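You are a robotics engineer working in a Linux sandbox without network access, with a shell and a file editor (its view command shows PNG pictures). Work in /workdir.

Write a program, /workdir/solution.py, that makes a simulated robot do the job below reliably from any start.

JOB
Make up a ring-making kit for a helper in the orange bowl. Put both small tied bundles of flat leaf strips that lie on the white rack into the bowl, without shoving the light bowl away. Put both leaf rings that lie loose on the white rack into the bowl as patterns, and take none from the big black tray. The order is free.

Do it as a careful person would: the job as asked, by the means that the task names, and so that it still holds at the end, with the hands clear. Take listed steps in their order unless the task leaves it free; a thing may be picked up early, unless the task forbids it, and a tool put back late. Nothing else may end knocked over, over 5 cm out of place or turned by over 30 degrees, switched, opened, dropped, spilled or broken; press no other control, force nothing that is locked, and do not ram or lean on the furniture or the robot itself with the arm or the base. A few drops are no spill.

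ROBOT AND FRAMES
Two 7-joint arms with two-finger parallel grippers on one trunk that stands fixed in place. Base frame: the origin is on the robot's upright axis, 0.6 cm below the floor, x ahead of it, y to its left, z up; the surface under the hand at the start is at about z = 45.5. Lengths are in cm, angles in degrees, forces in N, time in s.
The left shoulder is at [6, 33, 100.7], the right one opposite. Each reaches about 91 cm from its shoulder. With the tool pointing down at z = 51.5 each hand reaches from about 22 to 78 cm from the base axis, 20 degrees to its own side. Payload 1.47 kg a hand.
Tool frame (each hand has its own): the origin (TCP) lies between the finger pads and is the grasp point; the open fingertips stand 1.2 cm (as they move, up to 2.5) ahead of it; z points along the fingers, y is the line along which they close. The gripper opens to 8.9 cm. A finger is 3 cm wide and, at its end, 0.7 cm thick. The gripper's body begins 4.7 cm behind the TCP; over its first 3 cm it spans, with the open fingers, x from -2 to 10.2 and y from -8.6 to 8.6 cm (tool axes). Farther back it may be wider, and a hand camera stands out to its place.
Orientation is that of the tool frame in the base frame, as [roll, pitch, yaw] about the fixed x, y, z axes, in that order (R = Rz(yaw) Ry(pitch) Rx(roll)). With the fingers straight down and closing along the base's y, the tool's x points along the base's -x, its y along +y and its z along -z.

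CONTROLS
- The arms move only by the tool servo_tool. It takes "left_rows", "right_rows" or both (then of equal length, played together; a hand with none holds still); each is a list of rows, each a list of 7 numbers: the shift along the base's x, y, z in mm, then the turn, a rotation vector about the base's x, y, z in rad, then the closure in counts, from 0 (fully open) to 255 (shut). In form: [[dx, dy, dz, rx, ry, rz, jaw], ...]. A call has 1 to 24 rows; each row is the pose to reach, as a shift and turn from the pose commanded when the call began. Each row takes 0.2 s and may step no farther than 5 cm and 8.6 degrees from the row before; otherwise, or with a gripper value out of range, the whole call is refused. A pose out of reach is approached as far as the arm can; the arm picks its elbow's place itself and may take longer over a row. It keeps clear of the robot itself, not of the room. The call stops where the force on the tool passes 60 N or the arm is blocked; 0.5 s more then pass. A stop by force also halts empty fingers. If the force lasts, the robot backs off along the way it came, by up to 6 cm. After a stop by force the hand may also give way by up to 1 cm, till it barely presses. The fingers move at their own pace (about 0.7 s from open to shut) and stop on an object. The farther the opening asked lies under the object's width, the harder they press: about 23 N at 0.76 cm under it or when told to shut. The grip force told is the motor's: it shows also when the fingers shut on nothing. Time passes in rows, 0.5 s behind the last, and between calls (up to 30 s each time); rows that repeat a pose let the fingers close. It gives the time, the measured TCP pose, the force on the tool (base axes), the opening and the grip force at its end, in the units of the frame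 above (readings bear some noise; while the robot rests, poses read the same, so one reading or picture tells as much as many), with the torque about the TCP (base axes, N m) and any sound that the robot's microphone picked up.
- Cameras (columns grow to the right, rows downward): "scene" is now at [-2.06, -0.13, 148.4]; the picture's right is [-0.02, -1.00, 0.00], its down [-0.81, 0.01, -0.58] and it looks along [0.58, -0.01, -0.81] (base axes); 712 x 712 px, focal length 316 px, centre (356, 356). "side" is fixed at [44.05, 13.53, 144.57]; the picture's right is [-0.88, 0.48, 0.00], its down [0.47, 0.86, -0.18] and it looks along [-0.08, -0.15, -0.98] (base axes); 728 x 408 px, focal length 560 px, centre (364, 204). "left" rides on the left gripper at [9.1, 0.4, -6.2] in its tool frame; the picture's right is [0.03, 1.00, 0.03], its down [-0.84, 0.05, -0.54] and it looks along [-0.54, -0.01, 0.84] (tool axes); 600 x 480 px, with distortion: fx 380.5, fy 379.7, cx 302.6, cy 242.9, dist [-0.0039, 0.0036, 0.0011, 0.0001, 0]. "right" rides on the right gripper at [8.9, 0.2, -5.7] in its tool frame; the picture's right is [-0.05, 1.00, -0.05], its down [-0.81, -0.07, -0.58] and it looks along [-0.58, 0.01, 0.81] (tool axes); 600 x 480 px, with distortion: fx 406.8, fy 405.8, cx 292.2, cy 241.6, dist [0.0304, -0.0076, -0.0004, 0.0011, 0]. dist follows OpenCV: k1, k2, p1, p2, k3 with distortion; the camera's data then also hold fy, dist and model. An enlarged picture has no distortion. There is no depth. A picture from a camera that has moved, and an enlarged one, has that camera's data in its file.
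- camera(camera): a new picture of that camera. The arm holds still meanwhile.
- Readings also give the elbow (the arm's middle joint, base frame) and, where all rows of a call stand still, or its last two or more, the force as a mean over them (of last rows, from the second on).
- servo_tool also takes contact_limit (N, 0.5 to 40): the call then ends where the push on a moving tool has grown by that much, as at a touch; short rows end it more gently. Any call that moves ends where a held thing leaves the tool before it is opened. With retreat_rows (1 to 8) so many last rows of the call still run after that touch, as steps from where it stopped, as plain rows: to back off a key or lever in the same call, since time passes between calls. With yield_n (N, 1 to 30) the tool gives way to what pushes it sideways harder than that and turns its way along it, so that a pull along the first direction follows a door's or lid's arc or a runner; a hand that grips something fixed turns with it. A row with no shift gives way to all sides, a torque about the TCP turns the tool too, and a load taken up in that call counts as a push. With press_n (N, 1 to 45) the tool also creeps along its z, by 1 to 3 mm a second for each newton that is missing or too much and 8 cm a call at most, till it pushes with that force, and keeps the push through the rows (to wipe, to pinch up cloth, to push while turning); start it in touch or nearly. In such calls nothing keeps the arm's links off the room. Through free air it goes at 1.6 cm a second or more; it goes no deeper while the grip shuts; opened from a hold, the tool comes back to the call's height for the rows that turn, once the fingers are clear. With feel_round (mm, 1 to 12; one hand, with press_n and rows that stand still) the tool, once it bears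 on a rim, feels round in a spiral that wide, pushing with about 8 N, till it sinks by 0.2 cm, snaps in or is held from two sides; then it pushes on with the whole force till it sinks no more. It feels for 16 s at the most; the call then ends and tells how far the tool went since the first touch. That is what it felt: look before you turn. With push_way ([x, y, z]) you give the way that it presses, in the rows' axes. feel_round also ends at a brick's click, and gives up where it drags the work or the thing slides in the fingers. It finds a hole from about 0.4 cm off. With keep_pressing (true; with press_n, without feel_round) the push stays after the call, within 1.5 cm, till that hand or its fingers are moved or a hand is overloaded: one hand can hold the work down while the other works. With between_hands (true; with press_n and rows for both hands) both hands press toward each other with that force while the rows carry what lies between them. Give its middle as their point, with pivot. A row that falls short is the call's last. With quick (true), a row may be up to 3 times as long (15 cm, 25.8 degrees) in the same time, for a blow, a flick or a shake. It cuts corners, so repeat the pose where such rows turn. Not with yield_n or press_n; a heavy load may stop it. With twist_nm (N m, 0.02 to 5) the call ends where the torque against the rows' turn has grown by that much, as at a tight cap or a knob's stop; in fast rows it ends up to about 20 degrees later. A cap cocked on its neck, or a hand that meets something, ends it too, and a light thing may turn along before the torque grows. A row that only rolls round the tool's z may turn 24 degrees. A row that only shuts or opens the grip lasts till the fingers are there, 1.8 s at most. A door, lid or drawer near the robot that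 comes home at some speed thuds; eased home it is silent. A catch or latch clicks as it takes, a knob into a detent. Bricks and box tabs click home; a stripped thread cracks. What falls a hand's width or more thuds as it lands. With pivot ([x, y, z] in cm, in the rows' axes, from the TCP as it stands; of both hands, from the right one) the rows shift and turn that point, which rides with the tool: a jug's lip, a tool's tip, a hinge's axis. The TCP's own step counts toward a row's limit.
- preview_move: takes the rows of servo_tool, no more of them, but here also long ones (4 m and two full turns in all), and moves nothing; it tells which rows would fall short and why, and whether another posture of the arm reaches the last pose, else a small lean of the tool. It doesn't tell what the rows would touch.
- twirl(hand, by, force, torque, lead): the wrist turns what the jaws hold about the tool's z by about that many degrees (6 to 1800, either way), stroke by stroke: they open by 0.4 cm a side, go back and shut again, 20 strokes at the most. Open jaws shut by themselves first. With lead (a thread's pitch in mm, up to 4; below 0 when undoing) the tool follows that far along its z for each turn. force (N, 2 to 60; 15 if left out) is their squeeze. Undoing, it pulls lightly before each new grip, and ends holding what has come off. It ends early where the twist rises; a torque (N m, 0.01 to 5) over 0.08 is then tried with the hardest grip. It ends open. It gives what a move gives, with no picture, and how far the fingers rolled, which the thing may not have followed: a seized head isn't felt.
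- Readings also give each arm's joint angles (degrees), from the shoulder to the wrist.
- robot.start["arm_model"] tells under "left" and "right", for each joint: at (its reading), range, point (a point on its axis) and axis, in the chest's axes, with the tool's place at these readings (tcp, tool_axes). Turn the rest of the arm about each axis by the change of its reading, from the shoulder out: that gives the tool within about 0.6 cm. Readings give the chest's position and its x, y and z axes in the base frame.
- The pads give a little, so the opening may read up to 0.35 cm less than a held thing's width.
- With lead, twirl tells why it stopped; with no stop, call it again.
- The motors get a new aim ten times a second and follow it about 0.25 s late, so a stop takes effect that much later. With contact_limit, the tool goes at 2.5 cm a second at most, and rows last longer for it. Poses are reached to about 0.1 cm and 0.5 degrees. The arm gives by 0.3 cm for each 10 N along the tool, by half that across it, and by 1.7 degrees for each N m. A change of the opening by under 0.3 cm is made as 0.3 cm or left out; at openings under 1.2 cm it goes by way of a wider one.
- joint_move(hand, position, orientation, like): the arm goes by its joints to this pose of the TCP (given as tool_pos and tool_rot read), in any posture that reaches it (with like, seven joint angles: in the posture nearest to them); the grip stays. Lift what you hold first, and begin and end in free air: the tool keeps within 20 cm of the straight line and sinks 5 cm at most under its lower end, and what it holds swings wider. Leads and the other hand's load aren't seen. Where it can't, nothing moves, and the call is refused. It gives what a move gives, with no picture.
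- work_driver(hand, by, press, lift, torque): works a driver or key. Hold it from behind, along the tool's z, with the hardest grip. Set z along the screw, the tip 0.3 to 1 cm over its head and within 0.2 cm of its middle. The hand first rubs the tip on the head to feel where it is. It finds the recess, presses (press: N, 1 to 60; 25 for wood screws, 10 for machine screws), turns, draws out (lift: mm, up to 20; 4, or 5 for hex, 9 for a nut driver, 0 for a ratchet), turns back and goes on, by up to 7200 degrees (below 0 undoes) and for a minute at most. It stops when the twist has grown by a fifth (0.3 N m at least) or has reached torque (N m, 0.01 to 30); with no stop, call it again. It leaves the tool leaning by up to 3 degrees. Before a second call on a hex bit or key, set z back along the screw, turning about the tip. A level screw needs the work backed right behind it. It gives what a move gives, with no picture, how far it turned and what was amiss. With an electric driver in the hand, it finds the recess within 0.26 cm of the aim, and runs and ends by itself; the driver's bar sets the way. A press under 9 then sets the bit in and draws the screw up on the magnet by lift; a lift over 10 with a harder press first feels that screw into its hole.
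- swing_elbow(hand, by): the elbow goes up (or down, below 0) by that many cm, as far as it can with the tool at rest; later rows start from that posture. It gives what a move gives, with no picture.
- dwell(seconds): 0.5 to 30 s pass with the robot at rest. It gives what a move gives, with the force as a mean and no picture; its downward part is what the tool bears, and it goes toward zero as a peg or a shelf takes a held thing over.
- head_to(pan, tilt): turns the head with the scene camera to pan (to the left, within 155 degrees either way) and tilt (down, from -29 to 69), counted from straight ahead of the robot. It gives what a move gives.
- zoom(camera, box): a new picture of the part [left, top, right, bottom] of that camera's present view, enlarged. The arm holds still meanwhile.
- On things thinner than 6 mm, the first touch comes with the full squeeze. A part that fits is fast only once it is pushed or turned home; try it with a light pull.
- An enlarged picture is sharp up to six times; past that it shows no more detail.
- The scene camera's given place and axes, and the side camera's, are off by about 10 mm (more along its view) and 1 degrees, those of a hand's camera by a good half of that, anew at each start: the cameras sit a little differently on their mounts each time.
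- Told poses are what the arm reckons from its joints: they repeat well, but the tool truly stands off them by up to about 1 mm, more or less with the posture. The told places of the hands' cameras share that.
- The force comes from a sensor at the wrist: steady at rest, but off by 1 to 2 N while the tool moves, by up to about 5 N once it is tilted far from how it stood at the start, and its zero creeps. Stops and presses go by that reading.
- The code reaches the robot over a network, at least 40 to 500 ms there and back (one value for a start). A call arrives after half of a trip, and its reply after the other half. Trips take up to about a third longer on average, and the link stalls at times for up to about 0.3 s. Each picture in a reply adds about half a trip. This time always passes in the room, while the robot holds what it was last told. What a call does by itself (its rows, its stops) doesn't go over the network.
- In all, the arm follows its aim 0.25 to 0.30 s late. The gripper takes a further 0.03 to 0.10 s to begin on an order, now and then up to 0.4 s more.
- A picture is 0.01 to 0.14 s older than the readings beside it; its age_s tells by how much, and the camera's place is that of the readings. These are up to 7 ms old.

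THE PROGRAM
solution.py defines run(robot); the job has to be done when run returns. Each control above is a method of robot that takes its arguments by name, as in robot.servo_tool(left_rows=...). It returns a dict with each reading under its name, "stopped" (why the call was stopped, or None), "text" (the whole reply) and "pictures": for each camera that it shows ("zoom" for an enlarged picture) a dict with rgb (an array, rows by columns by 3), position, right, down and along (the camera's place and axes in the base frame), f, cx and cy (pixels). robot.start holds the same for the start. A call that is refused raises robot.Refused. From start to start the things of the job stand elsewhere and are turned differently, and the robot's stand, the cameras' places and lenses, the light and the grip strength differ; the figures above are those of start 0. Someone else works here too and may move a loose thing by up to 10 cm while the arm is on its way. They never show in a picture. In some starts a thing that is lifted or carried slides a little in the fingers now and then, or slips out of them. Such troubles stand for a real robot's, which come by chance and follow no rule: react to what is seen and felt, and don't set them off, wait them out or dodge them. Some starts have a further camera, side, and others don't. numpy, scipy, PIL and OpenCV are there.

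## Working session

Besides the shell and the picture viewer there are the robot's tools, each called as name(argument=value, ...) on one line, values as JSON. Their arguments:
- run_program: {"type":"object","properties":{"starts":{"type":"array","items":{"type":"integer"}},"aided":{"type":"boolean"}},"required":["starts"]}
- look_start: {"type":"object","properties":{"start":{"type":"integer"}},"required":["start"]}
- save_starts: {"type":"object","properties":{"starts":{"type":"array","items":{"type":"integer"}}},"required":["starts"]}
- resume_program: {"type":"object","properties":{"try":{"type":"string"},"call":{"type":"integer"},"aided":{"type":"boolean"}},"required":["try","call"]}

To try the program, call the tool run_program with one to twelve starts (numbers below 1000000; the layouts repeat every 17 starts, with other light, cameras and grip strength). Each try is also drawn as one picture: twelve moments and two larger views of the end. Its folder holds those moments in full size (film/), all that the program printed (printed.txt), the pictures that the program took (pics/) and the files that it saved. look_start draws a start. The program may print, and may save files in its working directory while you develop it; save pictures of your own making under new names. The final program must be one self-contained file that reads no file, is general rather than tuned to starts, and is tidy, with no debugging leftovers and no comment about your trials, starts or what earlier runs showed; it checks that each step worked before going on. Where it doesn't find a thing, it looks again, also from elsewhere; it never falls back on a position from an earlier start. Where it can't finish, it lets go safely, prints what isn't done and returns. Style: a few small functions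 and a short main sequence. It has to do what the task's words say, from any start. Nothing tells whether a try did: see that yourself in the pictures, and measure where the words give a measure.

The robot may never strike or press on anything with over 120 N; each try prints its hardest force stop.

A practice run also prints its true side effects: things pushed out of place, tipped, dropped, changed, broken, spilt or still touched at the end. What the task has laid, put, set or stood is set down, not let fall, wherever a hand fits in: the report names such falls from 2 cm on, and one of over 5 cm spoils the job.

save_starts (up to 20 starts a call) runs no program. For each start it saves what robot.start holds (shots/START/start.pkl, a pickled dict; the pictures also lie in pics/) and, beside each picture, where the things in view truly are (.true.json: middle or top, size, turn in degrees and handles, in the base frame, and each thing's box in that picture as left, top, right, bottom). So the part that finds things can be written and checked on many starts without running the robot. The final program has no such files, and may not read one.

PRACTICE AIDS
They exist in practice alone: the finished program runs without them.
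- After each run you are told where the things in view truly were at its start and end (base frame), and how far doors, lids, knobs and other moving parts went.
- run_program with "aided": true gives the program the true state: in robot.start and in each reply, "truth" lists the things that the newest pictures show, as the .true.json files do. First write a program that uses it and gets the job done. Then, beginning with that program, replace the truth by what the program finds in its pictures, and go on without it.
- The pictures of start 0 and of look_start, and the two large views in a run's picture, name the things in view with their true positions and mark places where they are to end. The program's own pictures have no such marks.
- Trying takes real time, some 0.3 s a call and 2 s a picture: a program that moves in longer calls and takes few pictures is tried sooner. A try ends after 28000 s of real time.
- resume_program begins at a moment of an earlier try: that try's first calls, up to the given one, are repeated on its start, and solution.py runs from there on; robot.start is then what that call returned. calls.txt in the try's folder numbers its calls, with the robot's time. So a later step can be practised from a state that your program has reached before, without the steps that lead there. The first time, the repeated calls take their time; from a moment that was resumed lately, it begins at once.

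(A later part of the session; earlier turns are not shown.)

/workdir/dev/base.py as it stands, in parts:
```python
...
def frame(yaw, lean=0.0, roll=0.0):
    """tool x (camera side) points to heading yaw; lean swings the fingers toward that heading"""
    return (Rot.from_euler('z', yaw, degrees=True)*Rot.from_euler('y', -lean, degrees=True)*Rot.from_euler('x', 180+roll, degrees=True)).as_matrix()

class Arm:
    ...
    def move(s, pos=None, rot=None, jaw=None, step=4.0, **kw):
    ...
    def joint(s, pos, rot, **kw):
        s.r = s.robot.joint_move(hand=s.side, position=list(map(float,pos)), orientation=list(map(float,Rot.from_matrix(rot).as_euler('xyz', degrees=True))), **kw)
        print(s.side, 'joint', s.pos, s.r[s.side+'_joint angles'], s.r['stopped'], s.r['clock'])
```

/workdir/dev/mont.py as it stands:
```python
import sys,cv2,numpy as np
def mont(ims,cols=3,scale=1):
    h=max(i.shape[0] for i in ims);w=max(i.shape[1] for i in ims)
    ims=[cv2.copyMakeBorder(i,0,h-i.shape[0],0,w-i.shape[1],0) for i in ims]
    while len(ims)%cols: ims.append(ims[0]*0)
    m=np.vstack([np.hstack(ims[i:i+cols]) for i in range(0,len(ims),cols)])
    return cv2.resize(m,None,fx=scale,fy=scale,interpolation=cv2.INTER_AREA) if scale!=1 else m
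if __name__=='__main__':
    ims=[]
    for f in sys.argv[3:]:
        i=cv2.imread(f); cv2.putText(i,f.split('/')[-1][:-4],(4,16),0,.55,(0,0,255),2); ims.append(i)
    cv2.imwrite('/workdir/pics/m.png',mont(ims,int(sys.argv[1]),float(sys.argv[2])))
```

View /workdir/pics/m.png

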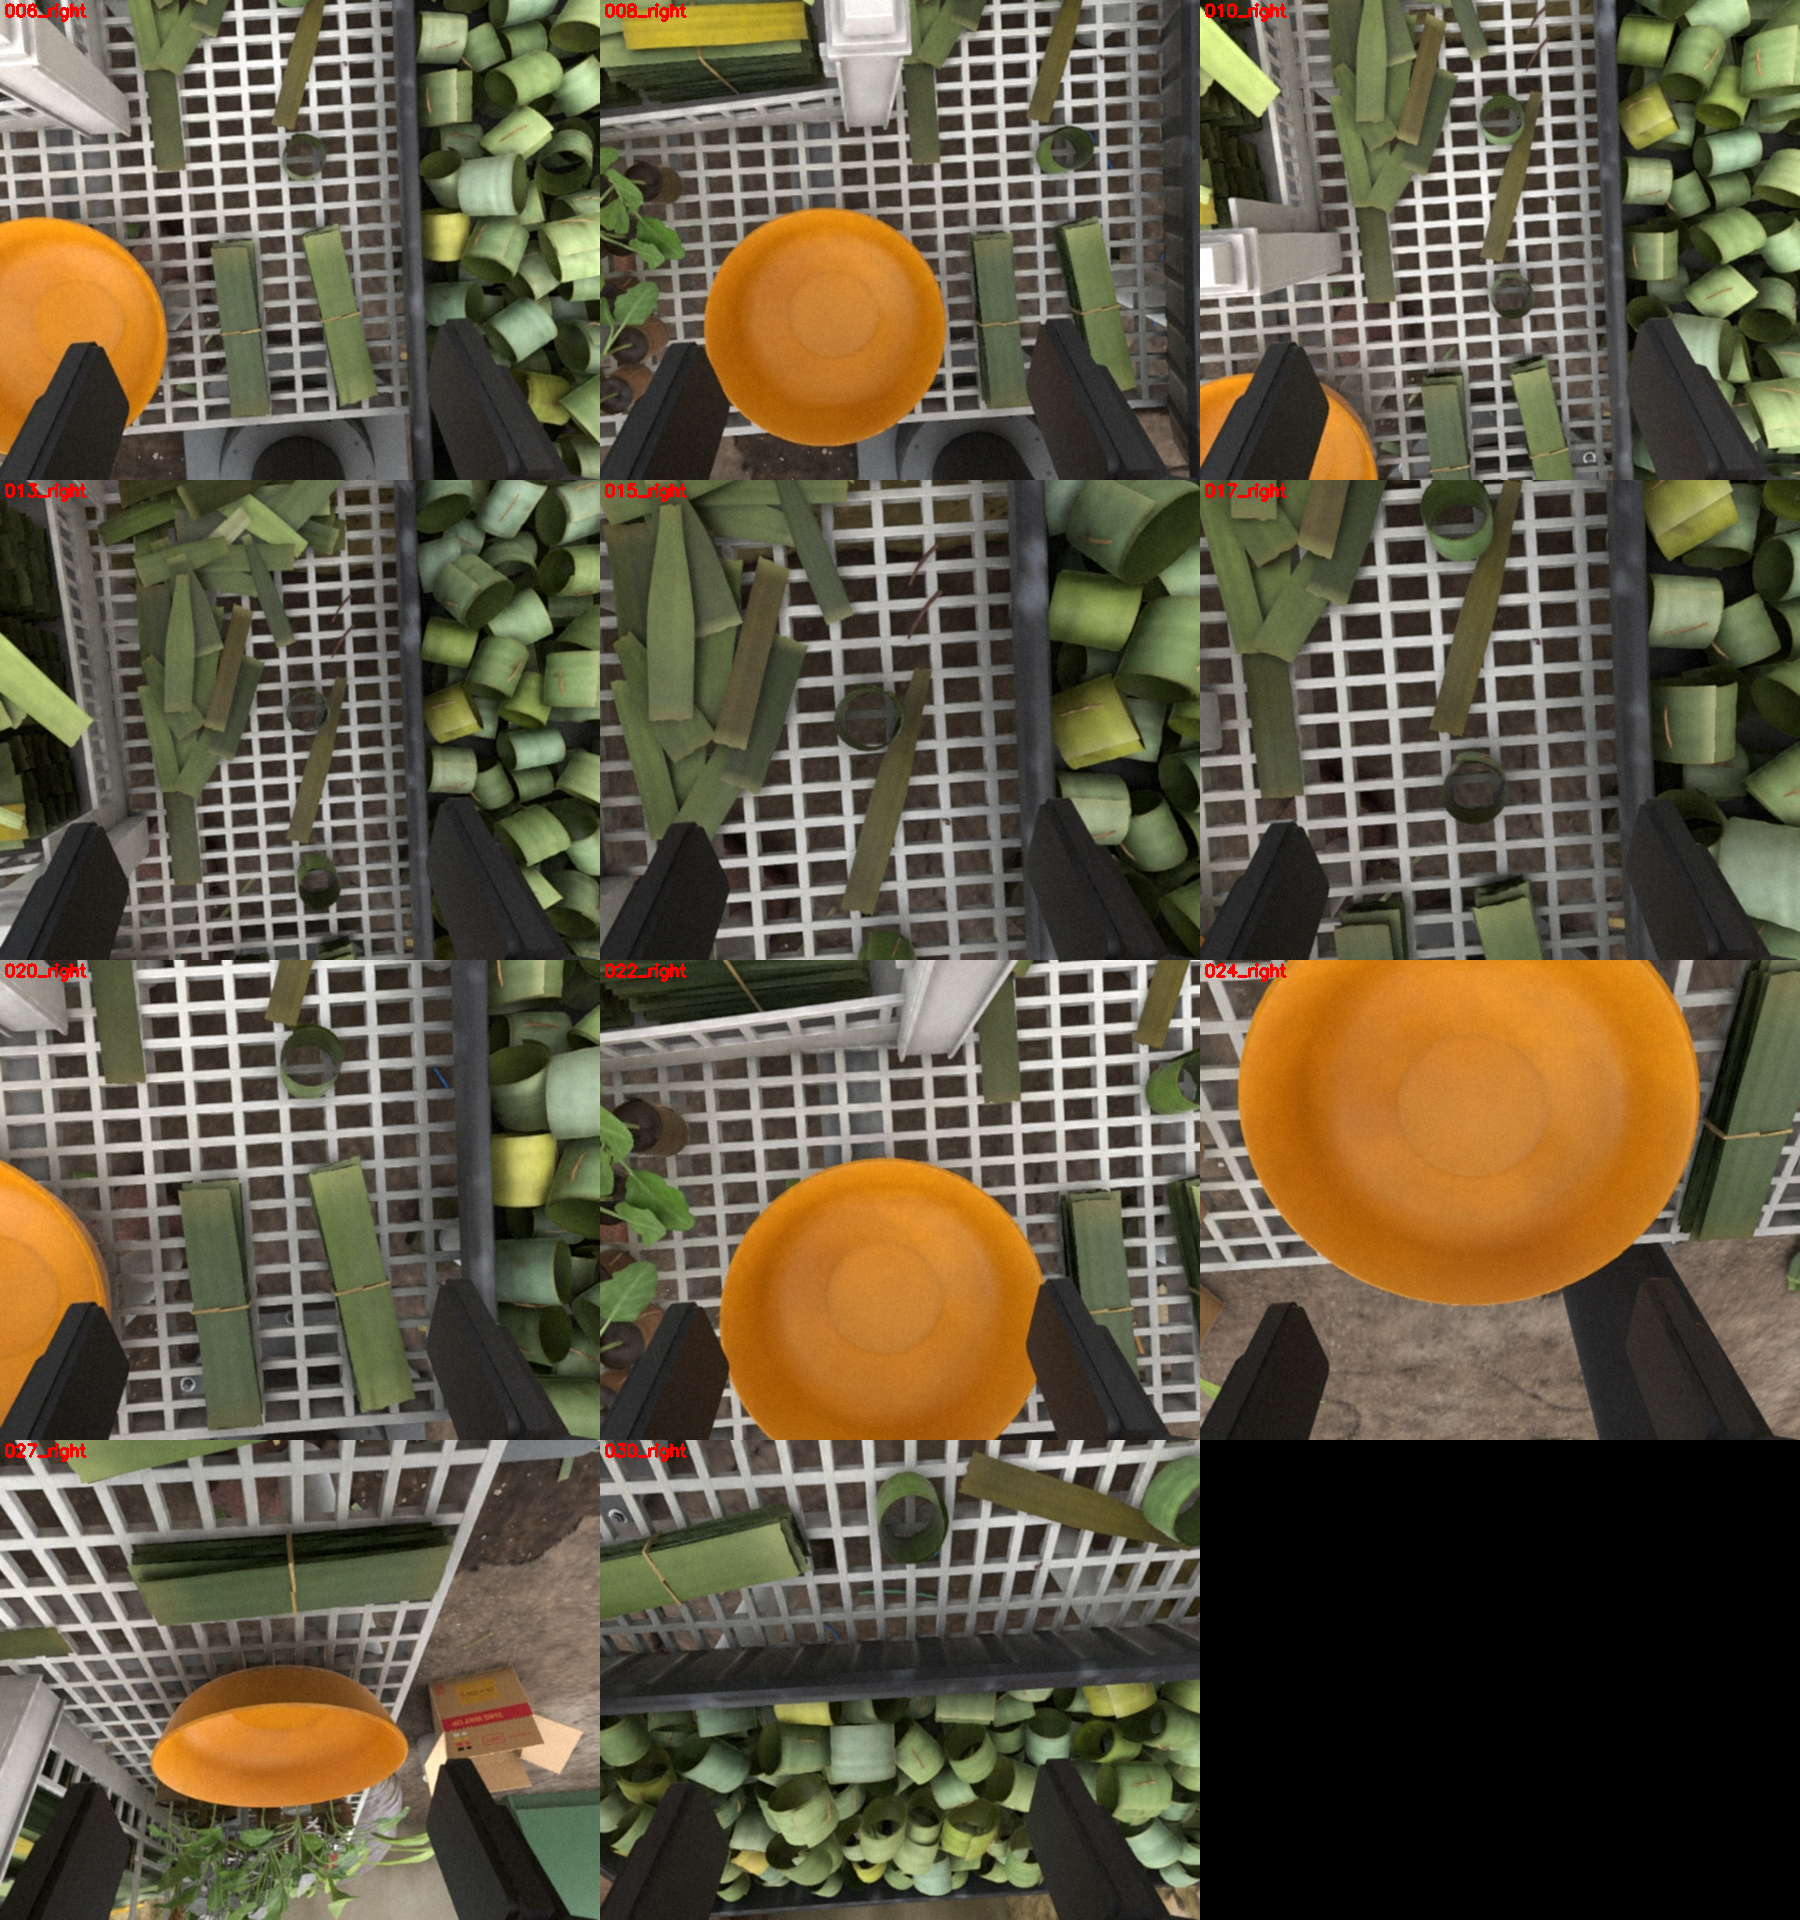

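```bash
cd /workdir; cat > dev/cam.py <<'E'
import json,cv2,numpy as np
def load(p):
    d=json.load(open(p+'.json')); d={k:(np.array(v) if isinstance(v,list) else v) for k,v in d.items()}
    d['rgb']=cv2.imread(p+'.png')[...,::-1].copy(); return d
def KD(p): return np.array([[p['f'],0,p['cx']],[0,p.get('fy',p['f']),p['cy']],[0,0,1.]]),np.array(p.get('dist',np.zeros(5)),float)
def ray(p,uv):
    K,D=KD(p); n=cv2.undistortPoints(np.array(uv,float).reshape(-1,1,2),K,D).reshape(-1,2)
    return n[:,:1]*p['right']+n[:,1:]*p['down']+p['along']
def onz(p,uv,z):
    r=ray(p,uv); return p['position']+r*((z-p['position'][2])/r[:,2:])
def proj(p,X):
    K,D=KD(p); c=(np.array(X,float).reshape(-1,3)-p['position'])@np.array([p['right'],p['down'],p['along']]).T
    return cv2.projectPoints(c,np.zeros(3),np.zeros(3),K,D)[0].reshape(-1,2)
def tri(*a):
    A=0;b=0
    for p,uv in a:
        r=ray(p,uv)[0];r/=np.linalg.norm(r);M=np.eye(3)-np.outer(r,r);A=A+M;b=b+M@p['position']
    return np.linalg.solve(A,b)
E
cd dev; python3 -c "
from cam import *
P={i:load(f'../runs/004_start0/pics/{i:03d}_right') for i in (6,8,10,13,15,17,20,22,24,27,30)}
for i in P: print(i,P[i]['position'])
for z in (52,54,55,56,57,58): print(z,onz(P[30],[[300,250],[300,270]],z)[:,1],onz(P[10],[[402,240],[421,240]],z)[:,1],onz(P[15],[[420,240],[450,240]],z)[:,1])
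print('foot',onz(P[30],[[300,205]],45.5))
print('post top',tri((P[8],[228,55]),(P[10],[0,295])),tri((P[8],[309,55]),(P[10],[52,293]),(P[6],[18,60])))
print('post foot',onz(P[8],[[246,128],[290,127]],45.5))
print('bowl inner',tri((P[8],[234,313]),(P[22],[285,337]),(P[24],[273,146])), onz(P[22],[[228,337],[343,337]],46.3))
"
cd ..; cat dev/base.py > solution.py; cat >> solution.py <<'E'

def run(robot):
    L, R = Arm(robot,'left'), Arm(robot,'right')
    def shot(cam, tag):
        r = robot.camera(camera=cam); print(tag, r['right_tool_pos'], r['right_tool_rot'], r['right_opening']); return r
    R.joint([50,-15,80], frame(-90,0), like=[20,30,0,110,0,50,20])
    L.joint([50,25,90], frame(-90,0), like=[20,30,0,110,0,50,20])
    L.move([50,18,92], frame(-90,100))
    for j in (0,60,100,150,200,255):
        R.move(jaw=j); shot('left', f'jaw{j}')
    R.move([50,-15,80], frame(0,0), jaw=100); shot('left','side')
    R.move([50,-15,70], frame(0,0), jaw=100); shot('left','side')
    R.move([50,-15,70], frame(-90,0), jaw=100); shot('left','side')
E
```

```text
6 [46.39 -0.39 84.54]
8 [46.45 14.7  84.64]
10 [59.31 -0.3  84.56]
13 [69.47 -0.32 84.53]
15 [69.41 -3.47 71.53]
17 [57.41 -3.44 71.62]
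20 [44.51 -0.38 73.58]
22 [46.5  19.58 75.58]
24 [46.87 19.6  67.65]
27 [ 37.69 -10.38  64.11]
30 [50.38  6.83 70.02]
52 [-12.13816125 -14.10434323] [ -9.57625403 -11.09628899] [ -9.85363232 -11.28887284]
54 [-10.03292693 -11.78088671] [ -9.00645956 -10.43312627] [ -9.19990653 -10.48816901]
55 [ -8.98030977 -10.61915845] [ -8.72156232 -10.10154491] [ -8.87304364 -10.0878171 ]
56 [-7.9276926  -9.45743019] [-8.43666509 -9.76996356] [-8.54618074 -9.68746519]
57 [-6.87507544 -8.29570193] [-8.15176785 -9.4383822 ] [-8.21931785 -9.28711328]
58 [-5.82245828 -7.13397368] [-7.86687061 -9.10680084] [-7.89245496 -8.88676137]
foot [[ 51.59977223 -13.85004262  45.5       ]]
post top [56.47189833 17.19828096 59.89785801] [56.10050238 12.97211872 61.71609091]
post foot [[55.88188488 17.7552371  45.5       ]
 [55.73460332 13.5849759  45.5       ]]
bowl inner [38.47922819 19.98883221 46.52109985] [[38.74397732 24.11540264 46.3       ]
 [38.12467684 15.79658078 46.3       ]]
```

run_program(starts=[0], aided=true)

```text
start 0: the program crashed; ended at 13 s after 5 calls; force stops 0; side effects: none; picture: runs/005_start0/film.png
truly, at the start (base frame, cm): fresh strip bundle middle [37.6, -5.1, 46.9], turned 9.0 degrees; orange bowl middle [38.2, 19.8, 48.8], turned -86.0 degrees; fresh strip bundle middle [36.8, 4.2, 46.9], turned -178.0 degrees; leaf ring middle [52.4, -2.6, 47.2], turned -81.0 degrees; leaf ring middle [68.7, -2.6, 47.4], turned -89.0 degrees; leaf strip middle [65.4, 23.5, 57.4], turned -120.0 degrees; leaf strip middle [68.7, 23.5, 57.8], turned -69.0 degrees; leaf strip middle [68.8, 31.0, 57.6], turned -84.0 degrees; leaf strip middle [61.7, 25.9, 54.7], turned -88.0 degrees; leaf strip middle [68.6, 32.6, 57.4], turned -67.0 degrees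; leaf ring middle [57.4, -29.3, 53.8], turned -6.0 degrees; leaf strip middle [69.0, 34.4, 57.9], turned -111.0 degrees; leaf strip middle [65.3, 36.8, 57.1], turned -86.0 degrees; leaf ring middle [48.5, -17.2, 53.0], turned 173.0 degrees; leaf ring middle [57.1, -20.6, 51.3], turned -156.0 degrees; leaf ring middle [69.9, -23.2, 54.3], turned 84.0 degrees
truly, at the end (base frame, cm): fresh strip bundle middle [37.6, -5.1, 46.9], turned 9.0 degrees; orange bowl middle [38.2, 19.8, 48.8], turned -86.0 degrees; fresh strip bundle middle [36.8, 4.2, 46.9], turned -178.0 degrees; leaf ring middle [52.4, -2.6, 47.2], turned -81.0 degrees; leaf ring middle [68.7, -2.6, 47.4], turned -89.0 degrees; leaf ring middle [48.5, -17.2, 53.0], turned 173.0 degrees; leaf ring middle [43.3, -22.6, 54.4], turned 5.0 degrees; leaf ring middle [43.3, -17.7, 52.0], turned 66.0 degrees; leaf ring middle [52.2, -19.9, 51.2], turned 42.0 degrees; leaf ring middle [46.5, -20.0, 50.9], turned 22.0 degrees; leaf ring middle [56.1, -14.5, 50.6], turned 90.0 degrees; leaf ring middle [41.7, -29.9, 55.3], turned -161.0 degrees; leaf ring middle [57.1, -20.6, 51.3], turned -156.0 degrees; leaf ring middle [49.4, -29.3, 53.4], turned 169.0 degrees; leaf ring middle [49.6, -15.0, 49.7], turned -136.0 degrees; leaf ring middle [44.8, -14.3, 49.9], turned -118.0 degrees
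right joint [ 50.01 -15.05  80.02] [86.7, 39.7, -68.4, 123.5, 49.3, 51.7, 78.1] None 5.2
left joint [49.97 25.02 89.96] [106.2, -36.8, -86.8, 125.3, -41.5, 64.3, -48.8] None 9.0
left move [50. 18. 92.] -> [50.   17.99 92.07] [0.3, -79.9, 89.8] None [92.6, -106.8, -102.8, 128.4, -7.9, 47.7, -98.3] F [-0.7, 0.2, -0.5] open 8.87 0.1
right move [ 50. -15.  80.] -> [ 49.99 -15.01  79.99] [179.9, 0.1, -89.9] None [86.7, 39.7, -68.3, 123.5, 49.3, 51.6, 78.1] F [0.0, 0.1, 0.0] open 8.87 0.1
Traceback (most recent call last):
  File "solution.py", line 39, in run
    R.move(jaw=j); shot('left', f'jaw{j}')
                   ~~~~^^^^^^^^^^^^^^^^^^^
  File "solution.py", line 34, in shot
    r = robot.camera(camera=cam); print(tag, r['right_tool_pos'], r['right_tool_rot'], r['right_opening']); return r
                                             ~^^^^^^^^^^^^^^^^^^
KeyError: 'right_tool_pos'
```

```bash
cd /workdir; sed -i "s/print(tag, r\['right_tool_pos'\].*return r/return r/; s/L.move(\[50,18,92\], frame(-90,100))/L.move([50,14,80], frame(-90,105))/; s/\[50,-15,70\]/[50,-15,72]/" solution.py; sed -i "s/R.joint(\[50,-15,80\]/R.joint([50,-15,82]/" solution.py; tail -15 solution.py
```

```text
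        s.r = s.robot.joint_move(hand=s.side, position=list(map(float,pos)), orientation=list(map(float,Rot.from_matrix(rot).as_euler('xyz', degrees=True))), **kw)
        print(s.side, 'joint', s.pos, s.r[s.side+'_joint angles'], s.r['stopped'], s.r['clock'])

def run(robot):
    L, R = Arm(robot,'left'), Arm(robot,'right')
    def shot(cam, tag):
        r = robot.camera(camera=cam); return r
    R.joint([50,-15,82], frame(-90,0), like=[20,30,0,110,0,50,20])
    L.joint([50,25,90], frame(-90,0), like=[20,30,0,110,0,50,20])
    L.move([50,14,80], frame(-90,105))
    for j in (0,60,100,150,200,255):
        R.move(jaw=j); shot('left', f'jaw{j}')
    R.move([50,-15,80], frame(0,0), jaw=100); shot('left','side')
    R.move([50,-15,72], frame(0,0), jaw=100); shot('left','side')
    R.move([50,-15,72], frame(-90,0), jaw=100); shot('left','side')
```

run_program(starts=[0], aided=true)

```text
start 0: the program ran to its end; ended at 28 s after 21 calls; force stops 0; side effects: none; picture: runs/006_start0/film.png
truly, at the start (base frame, cm): fresh strip bundle middle [37.6, -5.1, 46.9], turned 9.0 degrees; orange bowl middle [38.2, 19.8, 48.8], turned -86.0 degrees; fresh strip bundle middle [36.8, 4.2, 46.9], turned -178.0 degrees; leaf ring middle [52.4, -2.6, 47.2], turned -81.0 degrees; leaf ring middle [68.7, -2.6, 47.4], turned -89.0 degrees; leaf strip middle [65.4, 23.5, 57.4], turned -120.0 degrees; leaf strip middle [68.7, 23.5, 57.8], turned -69.0 degrees; leaf strip middle [68.8, 31.0, 57.6], turned -84.0 degrees; leaf strip middle [61.7, 25.9, 54.7], turned -88.0 degrees; leaf strip middle [68.6, 32.6, 57.4], turned -67.0 degrees; leaf ring middle [57.4, -29.3, 53.8], turned -6.0 degrees; leaf strip middle [69.0, 34.4, 57.9], turned -111.0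 degrees; leaf strip middle [65.3, 36.8, 57.1], turned -86.0 degrees; leaf ring middle [48.5, -17.2, 53.0], turned 173.0 degrees; leaf ring middle [57.1, -20.6, 51.3], turned -156.0 degrees; leaf ring middle [69.9, -23.2, 54.3], turned 84.0 degrees
truly, at the end (base frame, cm): fresh strip bundle middle [37.6, -5.1, 46.9], turned 9.0 degrees; orange bowl middle [38.2, 19.8, 48.8], turned -86.0 degrees; fresh strip bundle middle [36.8, 4.2, 46.9], turned -178.0 degrees; leaf ring middle [52.4, -2.6, 47.2], turned -81.0 degrees; leaf ring middle [68.7, -2.6, 47.4], turned -89.0 degrees; leaf ring middle [48.5, -17.2, 53.0], turned 173.0 degrees; leaf ring middle [43.3, -22.6, 54.4], turned 5.0 degrees; leaf ring middle [43.3, -17.7, 52.0], turned 66.0 degrees; leaf ring middle [52.2, -19.9, 51.2], turned 42.0 degrees; leaf ring middle [46.5, -20.0, 50.9], turned 22.0 degrees; leaf ring middle [56.1, -14.5, 50.6], turned 90.0 degrees; leaf ring middle [49.6, -15.0, 49.7], turned -136.0 degrees; leaf ring middle [57.1, -20.6, 51.3], turned -156.0 degrees; leaf ring middle [44.8, -14.3, 49.9], turned -118.0 degrees; leaf ring middle [49.4, -29.3, 53.4], turned 169.0 degrees; leaf ring middle [56.2, -25.2, 51.5], turned 121.0 degrees
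right joint [ 49.98 -15.01  81.97] [81.2, 27.7, -61.4, 124.5, 33.9, 46.8, 87.9] None 5.4
left joint [49.97 25.02 89.92] [106.4, -36.6, -86.9, 125.3, -41.6, 64.3, -48.6] None 9.2
left move [50. 14. 80.] -> [50.08 13.99 80.12] [-0.5, -74.7, 90.8] None [99.4, -115.8, -115.0, 116.7, -6.7, 50.7, -114.9] F [0.6, 0.9, -0.1] open 8.87 0.1
right move [ 50. -15.  82.] -> [ 49.98 -15.03  81.97] [179.9, -0.1, -89.8] None [81.2, 27.7, -61.3, 124.5, 33.9, 46.8, 87.9] F [-0.2, 0.0, 0.0] open 8.87 0.1
right move [ 50. -15.  82.] -> [ 49.99 -15.03  81.97] [179.9, -0.1, -89.8] None [81.2, 27.7, -61.3, 124.5, 33.9, 46.8, 87.9] F [-0.2, 0.2, 0.0] open 6.8 0.1
right move [ 50. -15.  82.] -> [ 49.99 -15.03  81.97] [179.9, -0.1, -89.8] None [81.2, 27.7, -61.3, 124.5, 33.9, 46.8, 87.9] F [-0.4, 0.1, 0.0] open 5.41 0.1
right move [ 50. -15.  82.] -> [ 49.99 -15.03  81.97] [179.9, -0.1, -89.8] None [81.2, 27.7, -61.3, 124.5, 33.9, 46.8, 87.9] F [-0.2, 0.0, -0.1] open 3.67 0.0
right move [ 50. -15.  82.] -> [ 49.99 -15.03  81.97] [179.9, -0.1, -89.8] None [81.2, 27.7, -61.3, 124.5, 33.9, 46.8, 87.9] F [-0.2, 0.1, 0.1] open 1.89 0.1
right move [ 50. -15.  82.] -> [ 49.98 -15.03  81.97] [179.9, -0.1, -89.8] None [81.2, 27.7, -61.3, 124.5, 33.9, 46.8, 87.9] F [-0.3, 0.0, 0.0] open 0.0 18.7
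right move [ 50. -15.  80.] -> [ 49.96 -14.93  80.  ] [179.9, 0.2, 0.0] None [63.6, 21.7, -41.7, 126.0, 22.5, 39.9, 6.2] F [-0.3, 0.0, 0.1] open 5.36 0.1
right move [ 50. -15.  72.] -> [ 50.11 -15.03  72.09] [-179.7, -0.2, -0.2] None [56.5, 33.0, -32.6, 125.1, 35.4, 30.8, -2.8] F [0.1, 0.0, 0.4] open 5.36 0.1
right move [ 50. -15.  72.] -> [ 49.99 -15.    71.94] [-180.0, 0.2, -90.0] None [70.3, 40.6, -46.9, 123.4, 50.9, 38.0, 77.1] F [0.2, 0.2, -0.1] open 5.36 0.1
```

```bash
cd /workdir/dev; python3 -c "
from cam import *
from mont import mont
import glob
fs=sorted(glob.glob('../runs/006_start0/pics/*left.png'))[1:]
ims=[]
for f,z0 in zip(fs,[82]*6+[80,72,72]):
    p=load(f[:-4]); s=20
    xs=np.arange(-13,13,1/s); zs=np.arange(22,-4,-1/s)
    X,Z=np.meshgrid(xs,zs)
    uv=proj(p,np.stack([X+50,X*0-15,Z+z0],-1)).reshape(*X.shape,2).astype(np.float32)
    im=cv2.remap(p['rgb'][...,::-1],uv,None,cv2.INTER_LINEAR)
    im=(255*(im/255.)**.6).astype(np.uint8)
    for x in range(-12,13,2):
        for z in range(-4,22,2): cv2.circle(im,(int((x+13)*s),int((22-z)*s)),3 if x==0 or z==0 else 1,(0,0,255),-1)
    ims.append(im)
cv2.imwrite('../pics/m.png',mont(ims))
"
```

```text
(no output)
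```

View /workdir/pics/m.png

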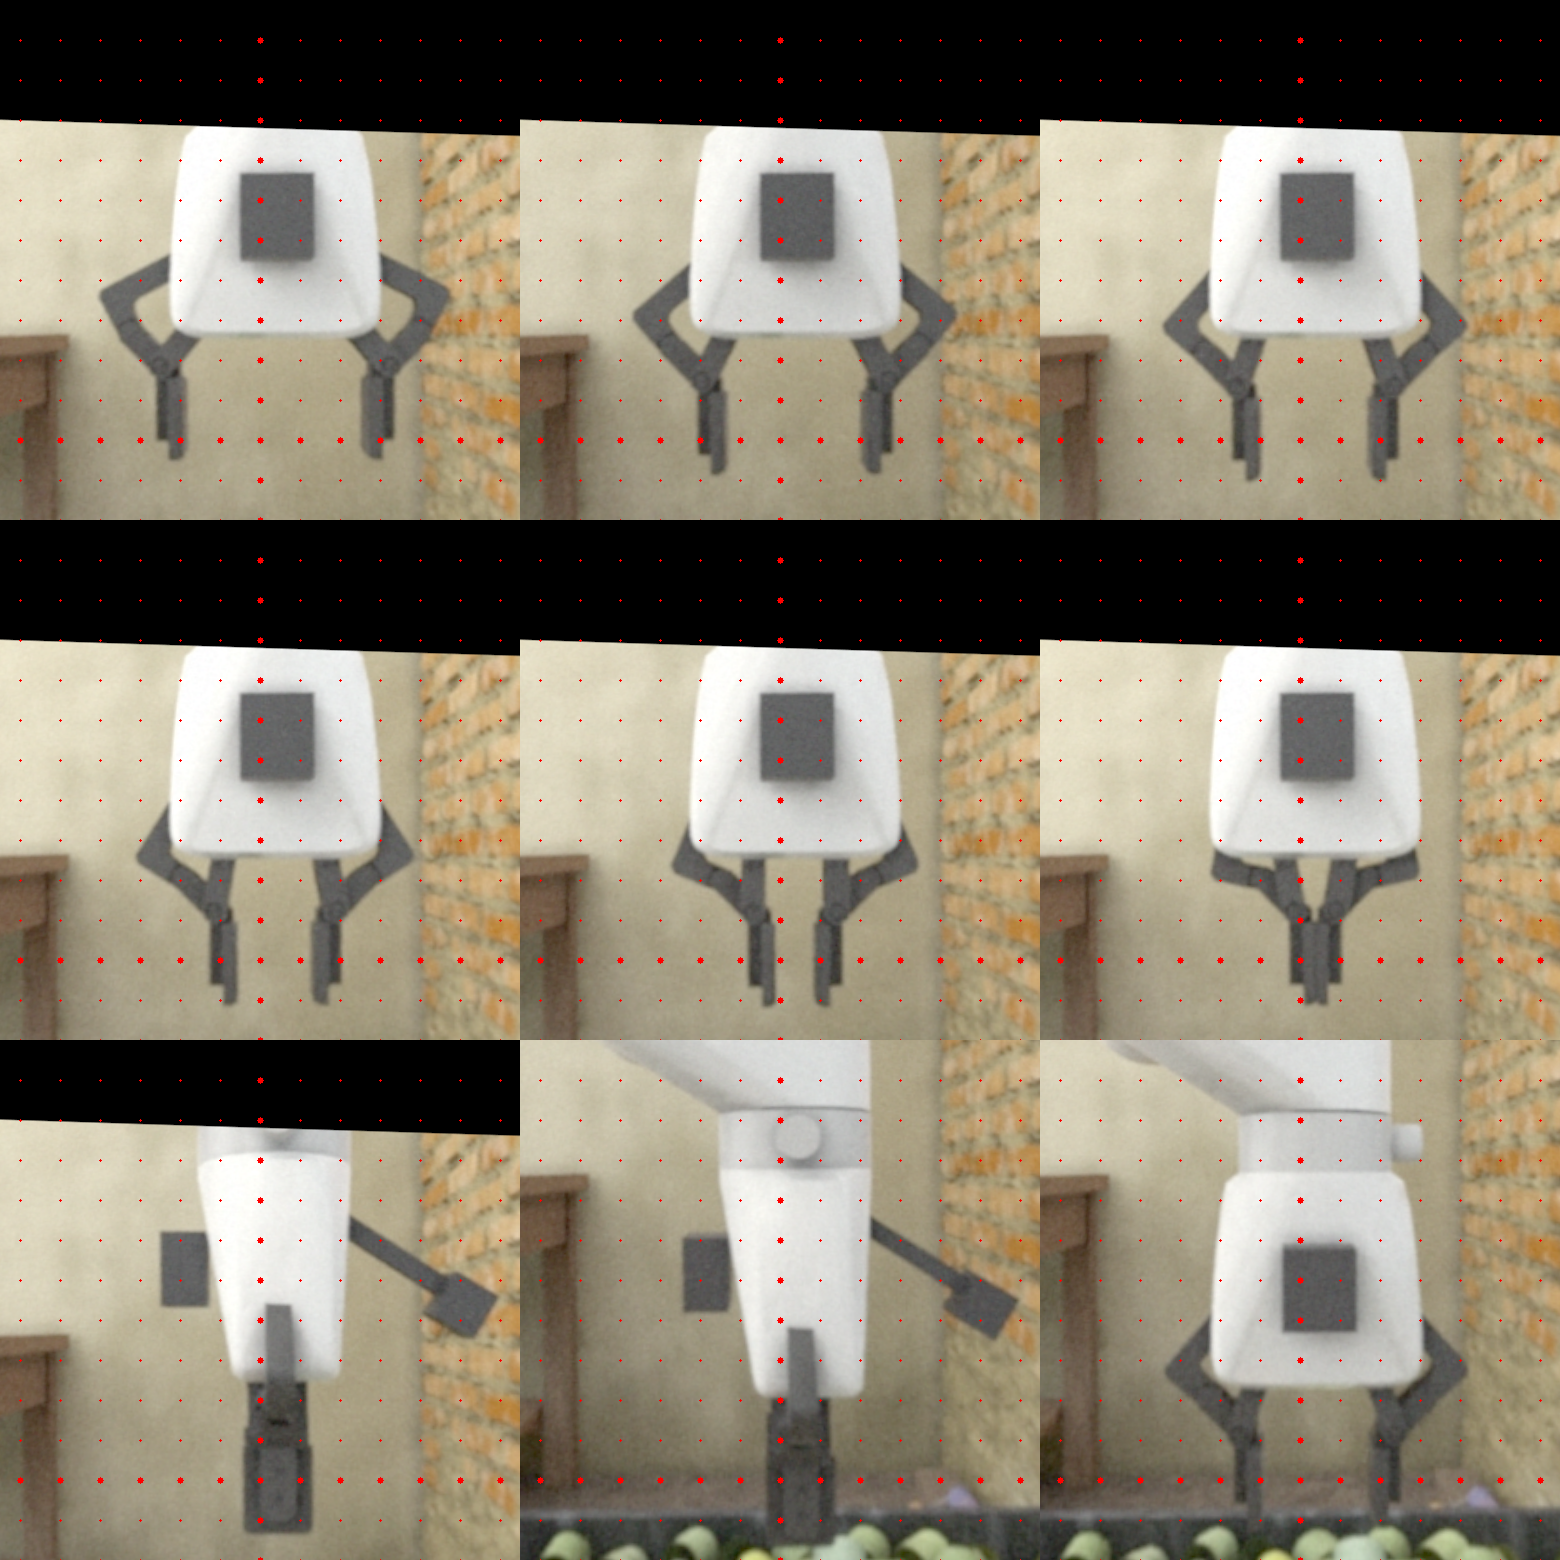

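```bash
cd /workdir; cat dev/base.py > solution.py; cat >> solution.py <<'E'

def run(robot):
    L, R = Arm(robot,'left'), Arm(robot,'right')
    L.move([45,45,85])
    R.joint([45,-8,78], frame(0,0), like=[20,30,0,110,0,50,20])
    R.move(jaw=255)
    print('rack')
    R.move([48,5,51]); R.move([48,5,46],contact_limit=3, step=.3); R.move([48,5,62])
    for y in (-7,-8,-9,-10,-11,-12):
        print('tray',y)
        R.move([49,y+1.5,62],frame(90,0)); R.move([49,y+1.5,54.5],contact_limit=3, step=.3); R.move([49,y+1.5,62])
    robot.camera(camera='side')
    for d in (0,3,4.5,5.5,6.5,7.5,8.5):
        print('bowl',d)
        R.move([38.2,19.8-d,57],frame(0,0)); r=R.move([38.2,19.8-d,47],contact_limit=1.5, step=.3); 
        r=robot.camera(camera='right'); print([t for t in r['truth'] if 'bowl' in t['name']])
        R.move([38.2,19.8-d,57])
E
```

```text
(no output)
```

run_program(starts=[0], aided=true)

```text
start 0: the program ran to its end; ended at 134 s after 62 calls; force stops 0; side effects: none; picture: runs/007_start0/film.png
truly, at the start (base frame, cm): fresh strip bundle middle [37.6, -5.1, 46.9], turned 9.0 degrees; orange bowl middle [38.2, 19.8, 48.8], turned -86.0 degrees; fresh strip bundle middle [36.8, 4.2, 46.9], turned -178.0 degrees; leaf ring middle [52.4, -2.6, 47.2], turned -81.0 degrees; leaf ring middle [68.7, -2.6, 47.4], turned -89.0 degrees; leaf strip middle [65.4, 23.5, 57.4], turned -120.0 degrees; leaf strip middle [68.7, 23.5, 57.8], turned -69.0 degrees; leaf strip middle [68.8, 31.0, 57.6], turned -84.0 degrees; leaf strip middle [61.7, 25.9, 54.7], turned -88.0 degrees; leaf strip middle [68.6, 32.6, 57.4], turned -67.0 degrees; leaf ring middle [57.4, -29.3, 53.8], turned -6.0 degrees; leaf strip middle [69.0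, 34.4, 57.9], turned -111.0 degrees; leaf strip middle [65.3, 36.8, 57.1], turned -86.0 degrees; leaf ring middle [48.5, -17.2, 53.0], turned 173.0 degrees; leaf ring middle [57.1, -20.6, 51.3], turned -156.0 degrees; leaf ring middle [69.9, -23.2, 54.3], turned 84.0 degrees
truly, at the end (base frame, cm): fresh strip bundle middle [37.6, -5.1, 46.9], turned 9.0 degrees; orange bowl middle [38.4, 18.0, 48.8], turned -89.0 degrees; fresh strip bundle middle [36.8, 4.2, 46.9], turned -178.0 degrees; leaf ring middle [52.4, -2.6, 47.2], turned -81.0 degrees; leaf ring middle [68.7, -2.6, 47.4], turned -89.0 degrees; leaf strip middle [57.4, 10.2, 45.8], turned 2.0 degrees; leaf ring middle [38.7, -14.9, 49.9], turned 115.0 degrees; leaf ring middle [45.0, -14.2, 49.9], turned -120.0 degrees; leaf ring middle [34.9, -14.9, 49.4], turned 56.0 degrees; leaf strip middle [61.7, 25.9, 54.7], turned -88.0 degrees; cabbage seedling middle [37.3, 38.3, 51.4], turned -90.0 degrees; cabbage seedling middle [48.7, 35.3, 52.5], turned -90.0 degrees; leaf strip middle [65.1, 7.3, 46.1], turned -32.0 degrees; cabbage seedling middle [48.2, 37.7, 54.9], turned -90.0 degrees; leaf ring middle [43.5, -17.5, 52.0], turned 65.0 degrees; leaf ring middle [29.9, -16.5, 49.9], turned -176.0 degrees
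5, 48.8], 'size': [20.0, 19.5, 6.5], 'yaw': -86.0, 'tilt': 0, 'foot_top_z': [45.5, 52.0]}]
right move [38.2 14.3 57. ] -> [38.22 14.37 57.08] [-179.6, -0.1, 0.0] None [57.7, 62.2, -1.9, 93.4, 4.3, 24.1, 52.8] F [-0.4, 0.1, 0.0] open 0.0 14.0
bowl 6.5
right move [38.2 13.3 57. ] -> [38.22 13.31 57.04] [179.9, -0.1, 0.0] None [57.4, 61.4, -2.1, 95.5, 4.2, 23.3, 52.5] F [-0.3, 0.1, -0.2] open 0.0 14.1
right move [38.2 13.3 47. ] -> [38.21 13.25 49.75] [179.8, -0.1, 0.0] stopped in row 3 (right hand): the force on the tool changed by as much as was asked; the commanded pose now lies on the row's line, as far along as the tool got [57.0, 73.8, -1.8, 85.7, 4.4, 20.7, 52.5] F [-0.6, 0.0, 0.9] open 0.0 13.9
[{'name': 'orange bowl', 'centre': [38.3, 19.3, 48.8], 'size': [20.0, 19.5, 6.5], 'yaw': -86.0, 'tilt': 0, 'foot_top_z': [45.5, 52.0]}]
right move [38.2 13.3 57. ] -> [38.18 13.29 57.01] [179.8, -0.1, 0.0] None [57.5, 61.3, -2.2, 95.5, 4.4, 23.3, 52.4] F [-0.3, 0.3, 0.1] open 0.0 14.0
bowl 7.5
right move [38.2 12.3 57. ] -> [38.22 12.3  57.  ] [-179.7, 0.5, 0.0] None [56.0, 60.4, -1.3, 97.7, 4.6, 22.0, 51.0] F [-0.4, 0.2, 0.1] open 0.0 14.0
right move [38.2 12.3 47. ] -> [38.19 12.32 48.64] [-179.8, 0.4, 0.0] stopped in row 7 (right hand): the force on the tool changed by as much as was asked; the commanded pose now lies on the row's line, as far along as the tool got [55.8, 74.9, -1.1, 86.3, 4.7, 18.9, 51.0] F [0.0, 0.5, 0.8] open 0.0 13.3
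[{'name': 'orange bowl', 'centre': [38.3, 17.2, 50.5], 'size': [20.0, 19.5, 6.5], 'yaw': -86.0, 'tilt': 29, 'foot_top_z': [42.6, 58.5]}]
right move [38.2 12.3 57. ] -> [38.18 12.27 57.06] [-179.7, 0.4, 0.0] None [56.2, 60.3, -1.5, 98.0, 4.8, 21.8, 51.0] F [-0.1, 0.3, 0.2] open 0.0 13.3
bowl 8.5
right move [38.2 11.3 57. ] -> [38.18 11.3  56.97] [179.8, -0.1, 0.0] None [56.4, 59.6, -2.1, 99.8, 4.5, 20.8, 51.0] F [-0.3, 0.3, 0.1] open 0.0 14.1
right move [38.2 11.3 47. ] -> [38.23 11.33 50.21] [179.7, 0.0, 0.0] stopped in row 24 (right hand): the force on the tool changed by as much as was asked; the commanded pose now lies on the row's line, as far along as the tool got [56.0, 71.3, -1.7, 90.9, 4.7, 18.1, 51.0] F [-0.4, 0.1, 0.2] open 0.0 13.4
[{'name': 'orange bowl', 'centre': [38.4, 18.0, 48.8], 'size': [20.0, 19.5, 6.5], 'yaw': -89.0, 'tilt': 0, 'foot_top_z': [45.5, 52.0]}]
right move [38.2 11.3 57. ] -> [38.18 11.2  57.02] [179.8, -0.1, 0.0] None [56.4, 59.5, -2.2, 100.0, 4.7, 20.7, 50.9] F [-0.4, 0.1, 0.1] open 0.0 14.1
```

```bash
cd /workdir; cut -c1-260 runs/007*/printed.txt | grep -v -E "move \[[^]]*(62|57)\. *\]"
```

```text
left move [45. 45. 85.] -> [45.   44.95 85.06] [-179.9, 0.0, 180.0] None [-108.3, 25.6, 92.6, 137.6, -34.6, 49.3, -171.2] F [0.1, 0.1, 0.2] open 8.87 0.0
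right joint [45.04 -8.01 77.99] [33.3, 17.1, -0.7, 129.9, 0.1, 33.2, 32.5] None 6.9
right move [45. -8. 78.] -> [45.03 -8.04 77.99] [179.8, 0.0, 0.0] None [33.3, 17.1, -0.7, 129.9, 0.1, 33.2, 32.6] F [-0.2, 0.0, -0.2] open 0.0 14.0
rack
right move [48.  5. 51.] -> [48.05  5.05 51.1 ] [179.8, 0.0, 0.0] None [43.2, 71.8, -0.9, 86.9, 2.1, 21.5, 40.8] F [-0.2, 0.1, 0.0] open 0.0 13.6
right move [48.  5. 46.] -> [48.05  5.09 47.96] [179.8, 0.0, 0.0] stopped in row 13 (right hand): the force on the tool changed by as much as was asked; the commanded pose now lies on the row's line, as far along as the tool got [43.2, 77.6, -0.9, 81.5, 2.2, 2
tray -7
right move [49.  -5.5 54.5] -> [49.04 -5.48 54.47] [180.0, 0.0, 90.1] None [20.3, 61.4, 9.4, 104.8, -30.8, 16.3, -35.5] F [-0.2, 0.2, -0.1] open 0.0 14.0
tray -8
right move [49.  -6.5 54.5] -> [49.   -6.54 54.5 ] [-179.8, -0.1, 90.1] None [19.0, 60.9, 9.4, 106.2, -31.1, 15.6, -36.2] F [0.0, 0.1, -0.1] open 0.0 14.1
tray -9
right move [49.  -7.5 54.5] -> [49.01 -7.47 54.48] [-180.0, 0.2, 90.1] None [18.7, 60.4, 8.7, 107.2, -31.8, 14.9, -36.2] F [0.0, 0.0, 0.0] open 0.0 14.0
tray -10
right move [49.  -8.5 54.5] -> [49.04 -8.5  55.9 ] [179.9, -0.2, 90.0] stopped in row 22 (right hand): the force on the tool changed by as much as was asked; the commanded pose now lies on the row's line, as far along as the tool got [16.9, 57.6, 9.2, 110.2, -
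tray -11
right move [49.  -9.5 54.5] -> [49.   -9.53 55.89] [-179.6, 0.3, 90.1] stopped in row 23 (right hand): the force on the tool changed by as much as was asked; the commanded pose now lies on the row's line, as far along as the tool got [15.7, 57.3, 9.3, 110.8, -
tray -12
right move [ 49.  -10.5  54.5] -> [ 49.07 -10.52  55.9 ] [179.9, 0.3, 90.0] stopped in row 23 (right hand): the force on the tool changed by as much as was asked; the commanded pose now lies on the row's line, as far along as the tool got [15.3, 56.8, 8.5, 112
bowl 0
right move [38.2 19.8 47. ] -> [38.21 19.8  48.7 ] [179.8, -0.4, 0.0] stopped in row 7 (right hand): the force on the tool changed by as much as was asked; the commanded pose now lies on the row's line, as far along as the tool got [60.4, 84.1, -2.4, 64.3, 3.7
[{'name': 'orange bowl', 'centre': [38.2, 19.8, 48.8], 'size': [20.0, 19.5, 6.5], 'yaw': -86.0, 'tilt': 0, 'foot_top_z': [45.5, 52.0]}]
bowl 3
right move [38.2 16.8 47. ] -> [38.3  16.8  48.69] [179.8, 0.1, 0.0] stopped in row 6 (right hand): the force on the tool changed by as much as was asked; the commanded pose now lies on the row's line, as far along as the tool got [58.7, 79.8, -1.8, 74.0, 4.0,
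[{'name': 'orange bowl', 'centre': [38.2, 19.9, 48.8], 'size': [20.0, 19.5, 6.5], 'yaw': -86.0, 'tilt': 0, 'foot_top_z': [45.5, 52.0]}]
bowl 4.5
right move [38.2 15.3 47. ] -> [38.21 15.3  49.17] [-179.9, -0.3, 0.0] stopped in row 4 (right hand): the force on the tool changed by as much as was asked; the commanded pose now lies on the row's line, as far along as the tool got [58.1, 76.9, -1.8, 79.8, 4.
[{'name': 'orange bowl', 'centre': [38.2, 19.8, 48.8], 'size': [20.0, 19.5, 6.5], 'yaw': -86.0, 'tilt': 0, 'foot_top_z': [45.5, 52.0]}]
bowl 5.5
right move [38.2 14.3 47. ] -> [38.18 14.29 49.45] [-179.8, 0.0, 0.0] stopped in row 4 (right hand): the force on the tool changed by as much as was asked; the commanded pose now lies on the row's line, as far along as the tool got [57.3, 75.3, -1.5, 83.1, 4.3
[{'name': 'orange bowl', 'centre': [38.2, 19.5, 48.8], 'size': [20.0, 19.5, 6.5], 'yaw': -86.0, 'tilt': 0, 'foot_top_z': [45.5, 52.0]}]
bowl 6.5
right move [38.2 13.3 47. ] -> [38.21 13.25 49.75] [179.8, -0.1, 0.0] stopped in row 3 (right hand): the force on the tool changed by as much as was asked; the commanded pose now lies on the row's line, as far along as the tool got [57.0, 73.8, -1.8, 85.7, 4.4
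[{'name': 'orange bowl', 'centre': [38.3, 19.3, 48.8], 'size': [20.0, 19.5, 6.5], 'yaw': -86.0, 'tilt': 0, 'foot_top_z': [45.5, 52.0]}]
bowl 7.5
right move [38.2 12.3 47. ] -> [38.19 12.32 48.64] [-179.8, 0.4, 0.0] stopped in row 7 (right hand): the force on the tool changed by as much as was asked; the commanded pose now lies on the row's line, as far along as the tool got [55.8, 74.9, -1.1, 86.3, 4.7
[{'name': 'orange bowl', 'centre': [38.3, 17.2, 50.5], 'size': [20.0, 19.5, 6.5], 'yaw': -86.0, 'tilt': 29, 'foot_top_z': [42.6, 58.5]}]
bowl 8.5
right move [38.2 11.3 47. ] -> [38.23 11.33 50.21] [179.7, 0.0, 0.0] stopped in row 24 (right hand): the force on the tool changed by as much as was asked; the commanded pose now lies on the row's line, as far along as the tool got [56.0, 71.3, -1.7, 90.9, 4.7
[{'name': 'orange bowl', 'centre': [38.4, 18.0, 48.8], 'size': [20.0, 19.5, 6.5], 'yaw': -89.0, 'tilt': 0, 'foot_top_z': [45.5, 52.0]}]
```

```bash
cd /workdir; cat > dev/base.py <<'E'
import numpy as np, pickle, cv2
from scipy.spatial.transform import Rotation as Rot

def axes(angles):
    """Tool axes for (heading, roll, pitch)"""
    a = np.asarray(angles, float) * [1, 1, -1]
    return Rot.from_euler('ZXY', a, degrees=True).as_matrix() * [1, -1, -1]

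def unit(deg): return np.array([np.cos(np.radians(deg)), np.sin(np.radians(deg)), 0.])

class Arm:
    def __init__(s, robot, side):
        s.robot, s.side, s.r, s.width = robot, side, robot.start, 8.89
        s.sign = 1 if side=='left' else -1
        s.shoulder = np.array([6, 33*s.sign, 100.7])
    @property
    def pos(s): return np.array(s.r[s.side+'_tool_pos'])
    @property
    def rot(s): return Rot.from_euler('xyz', s.r[s.side+'_tool_rot'], degrees=True).as_matrix()
    @property
    def angles(s): return Rot.from_matrix(s.rot*[1,-1,-1]).as_euler('ZXY', degrees=True)*[1,1,-1]
    def move(s, pos=None, angles=None, width=None, step=4.0, hold=1, **kw):
        goal = np.r_[s.pos if pos is None else pos, s.angles if angles is None else angles]
        if width is not None: s.width = width
        while True:
            here = np.r_[s.pos, s.angles]; d = goal-here
            n = int(max(1, np.ceil(np.linalg.norm(d[:3])/step), np.ceil(np.linalg.norm(d[3:])/6.5)))
            rows = []
            for t in list(np.arange(1,n+1)/n)+[1]*hold:
                w = Rot.from_matrix(axes(here[3:]+t*d[3:]) @ s.rot.T).as_rotvec()
                rows.append(np.r_[10*t*d[:3], w, np.clip(255*(1-s.width/8.89),0,255)].tolist())
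            s.r = s.robot.servo_tool(**{s.side+'_rows': rows[:24]}, **kw)
            if n <= 24 or s.r['stopped']: break
        print(s.side, np.round(goal,1).tolist(), 'err', np.round(np.linalg.norm(s.pos-goal[:3]),2), s.r['stopped'], s.r[s.side+'_joint angles'], 'F', s.r[s.side+'_wrist_force'], 'open', s.r[s.side+'_opening'], s.r[s.side+'_grip_force'])
        return s.r
    def park(s):
        s.r = s.robot.joint_move(hand=s.side, position=[42, 45*s.sign, 85], orientation=Rot.from_matrix(axes([0,0,10])).as_euler('xyz', degrees=True).tolist(), like=[-18,0,0,140,0,40,0])
        print(s.side, 'park', s.pos, s.r[s.side+'_joint angles'], s.r['stopped'], s.r['clock'])
    def look(s, eye, target, heading):
        along = (target-eye)/np.linalg.norm(target-eye)
        loc = Rot.from_euler('z', -heading, degrees=True).apply(along)
        ang = [heading, np.degrees(np.arctan2(loc[1], -loc[2])), 34+np.degrees(np.arcsin(loc[0]))]
        s.move(eye - axes(ang) @ [9,0,-6], ang)
        return s.robot.camera(camera=s.side)
E
cat dev/base.py > solution.py; cat >> solution.py <<'E'

def run(robot):
    L, R = Arm(robot,'left'), Arm(robot,'right')
    L.park(); R.park()
    out = {'start': robot.start}
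    r = robot.camera(camera='scene'); out['scene'] = r
    bowl = [t for t in r['truth']+robot.start['truth'] if 'bowl' in t['name']][0]
    c = np.r_[bowl['centre'][:2], bowl['foot_top_z'][0]]
    p = r['pictures']['scene']; d = c-p['position']
    u, v = [p['f']*(d@p[k])/(d@p['along'])+356 for k in ('right','down')]
    out['zoom'] = robot.zoom(camera='scene', box=[int(u-150),int(v-150),int(u+150),int(v+150)])
    yaw = 88 if c[1]>30 else 0
    U, V, Z = unit(yaw), unit(yaw-90), np.array([0,0,1.])
    far = c+30*U+20*V
    A = L if far[1]>0 else R
    out['side']=A.side
    views=[]
    for eu,ev,tu,tv,h in [(0,-2,0,4,0),(-2,11,0,12,-35),(0,24,2,20,-50),(2,36,4,24,-10),(15,35,14,24,35),(13,22,12,20,50),(12,9,10,14,10),(25,10,22,18,-25),(28,22,24,22,0),(26,34,24,24,30)]:
        eye=c+eu*U+ev*V+38*Z
        az=np.degrees(np.arctan2(*(eye-A.shoulder)[1::-1]))
        r=A.look(eye, c+tu*U+tv*V, az+h); r['reading']=A.r; views.append(r)
    out['views']=views
    pickle.dump(out, open('out.pkl','wb'))
    print(' '*3000)
E
```

```text
(no output)
```

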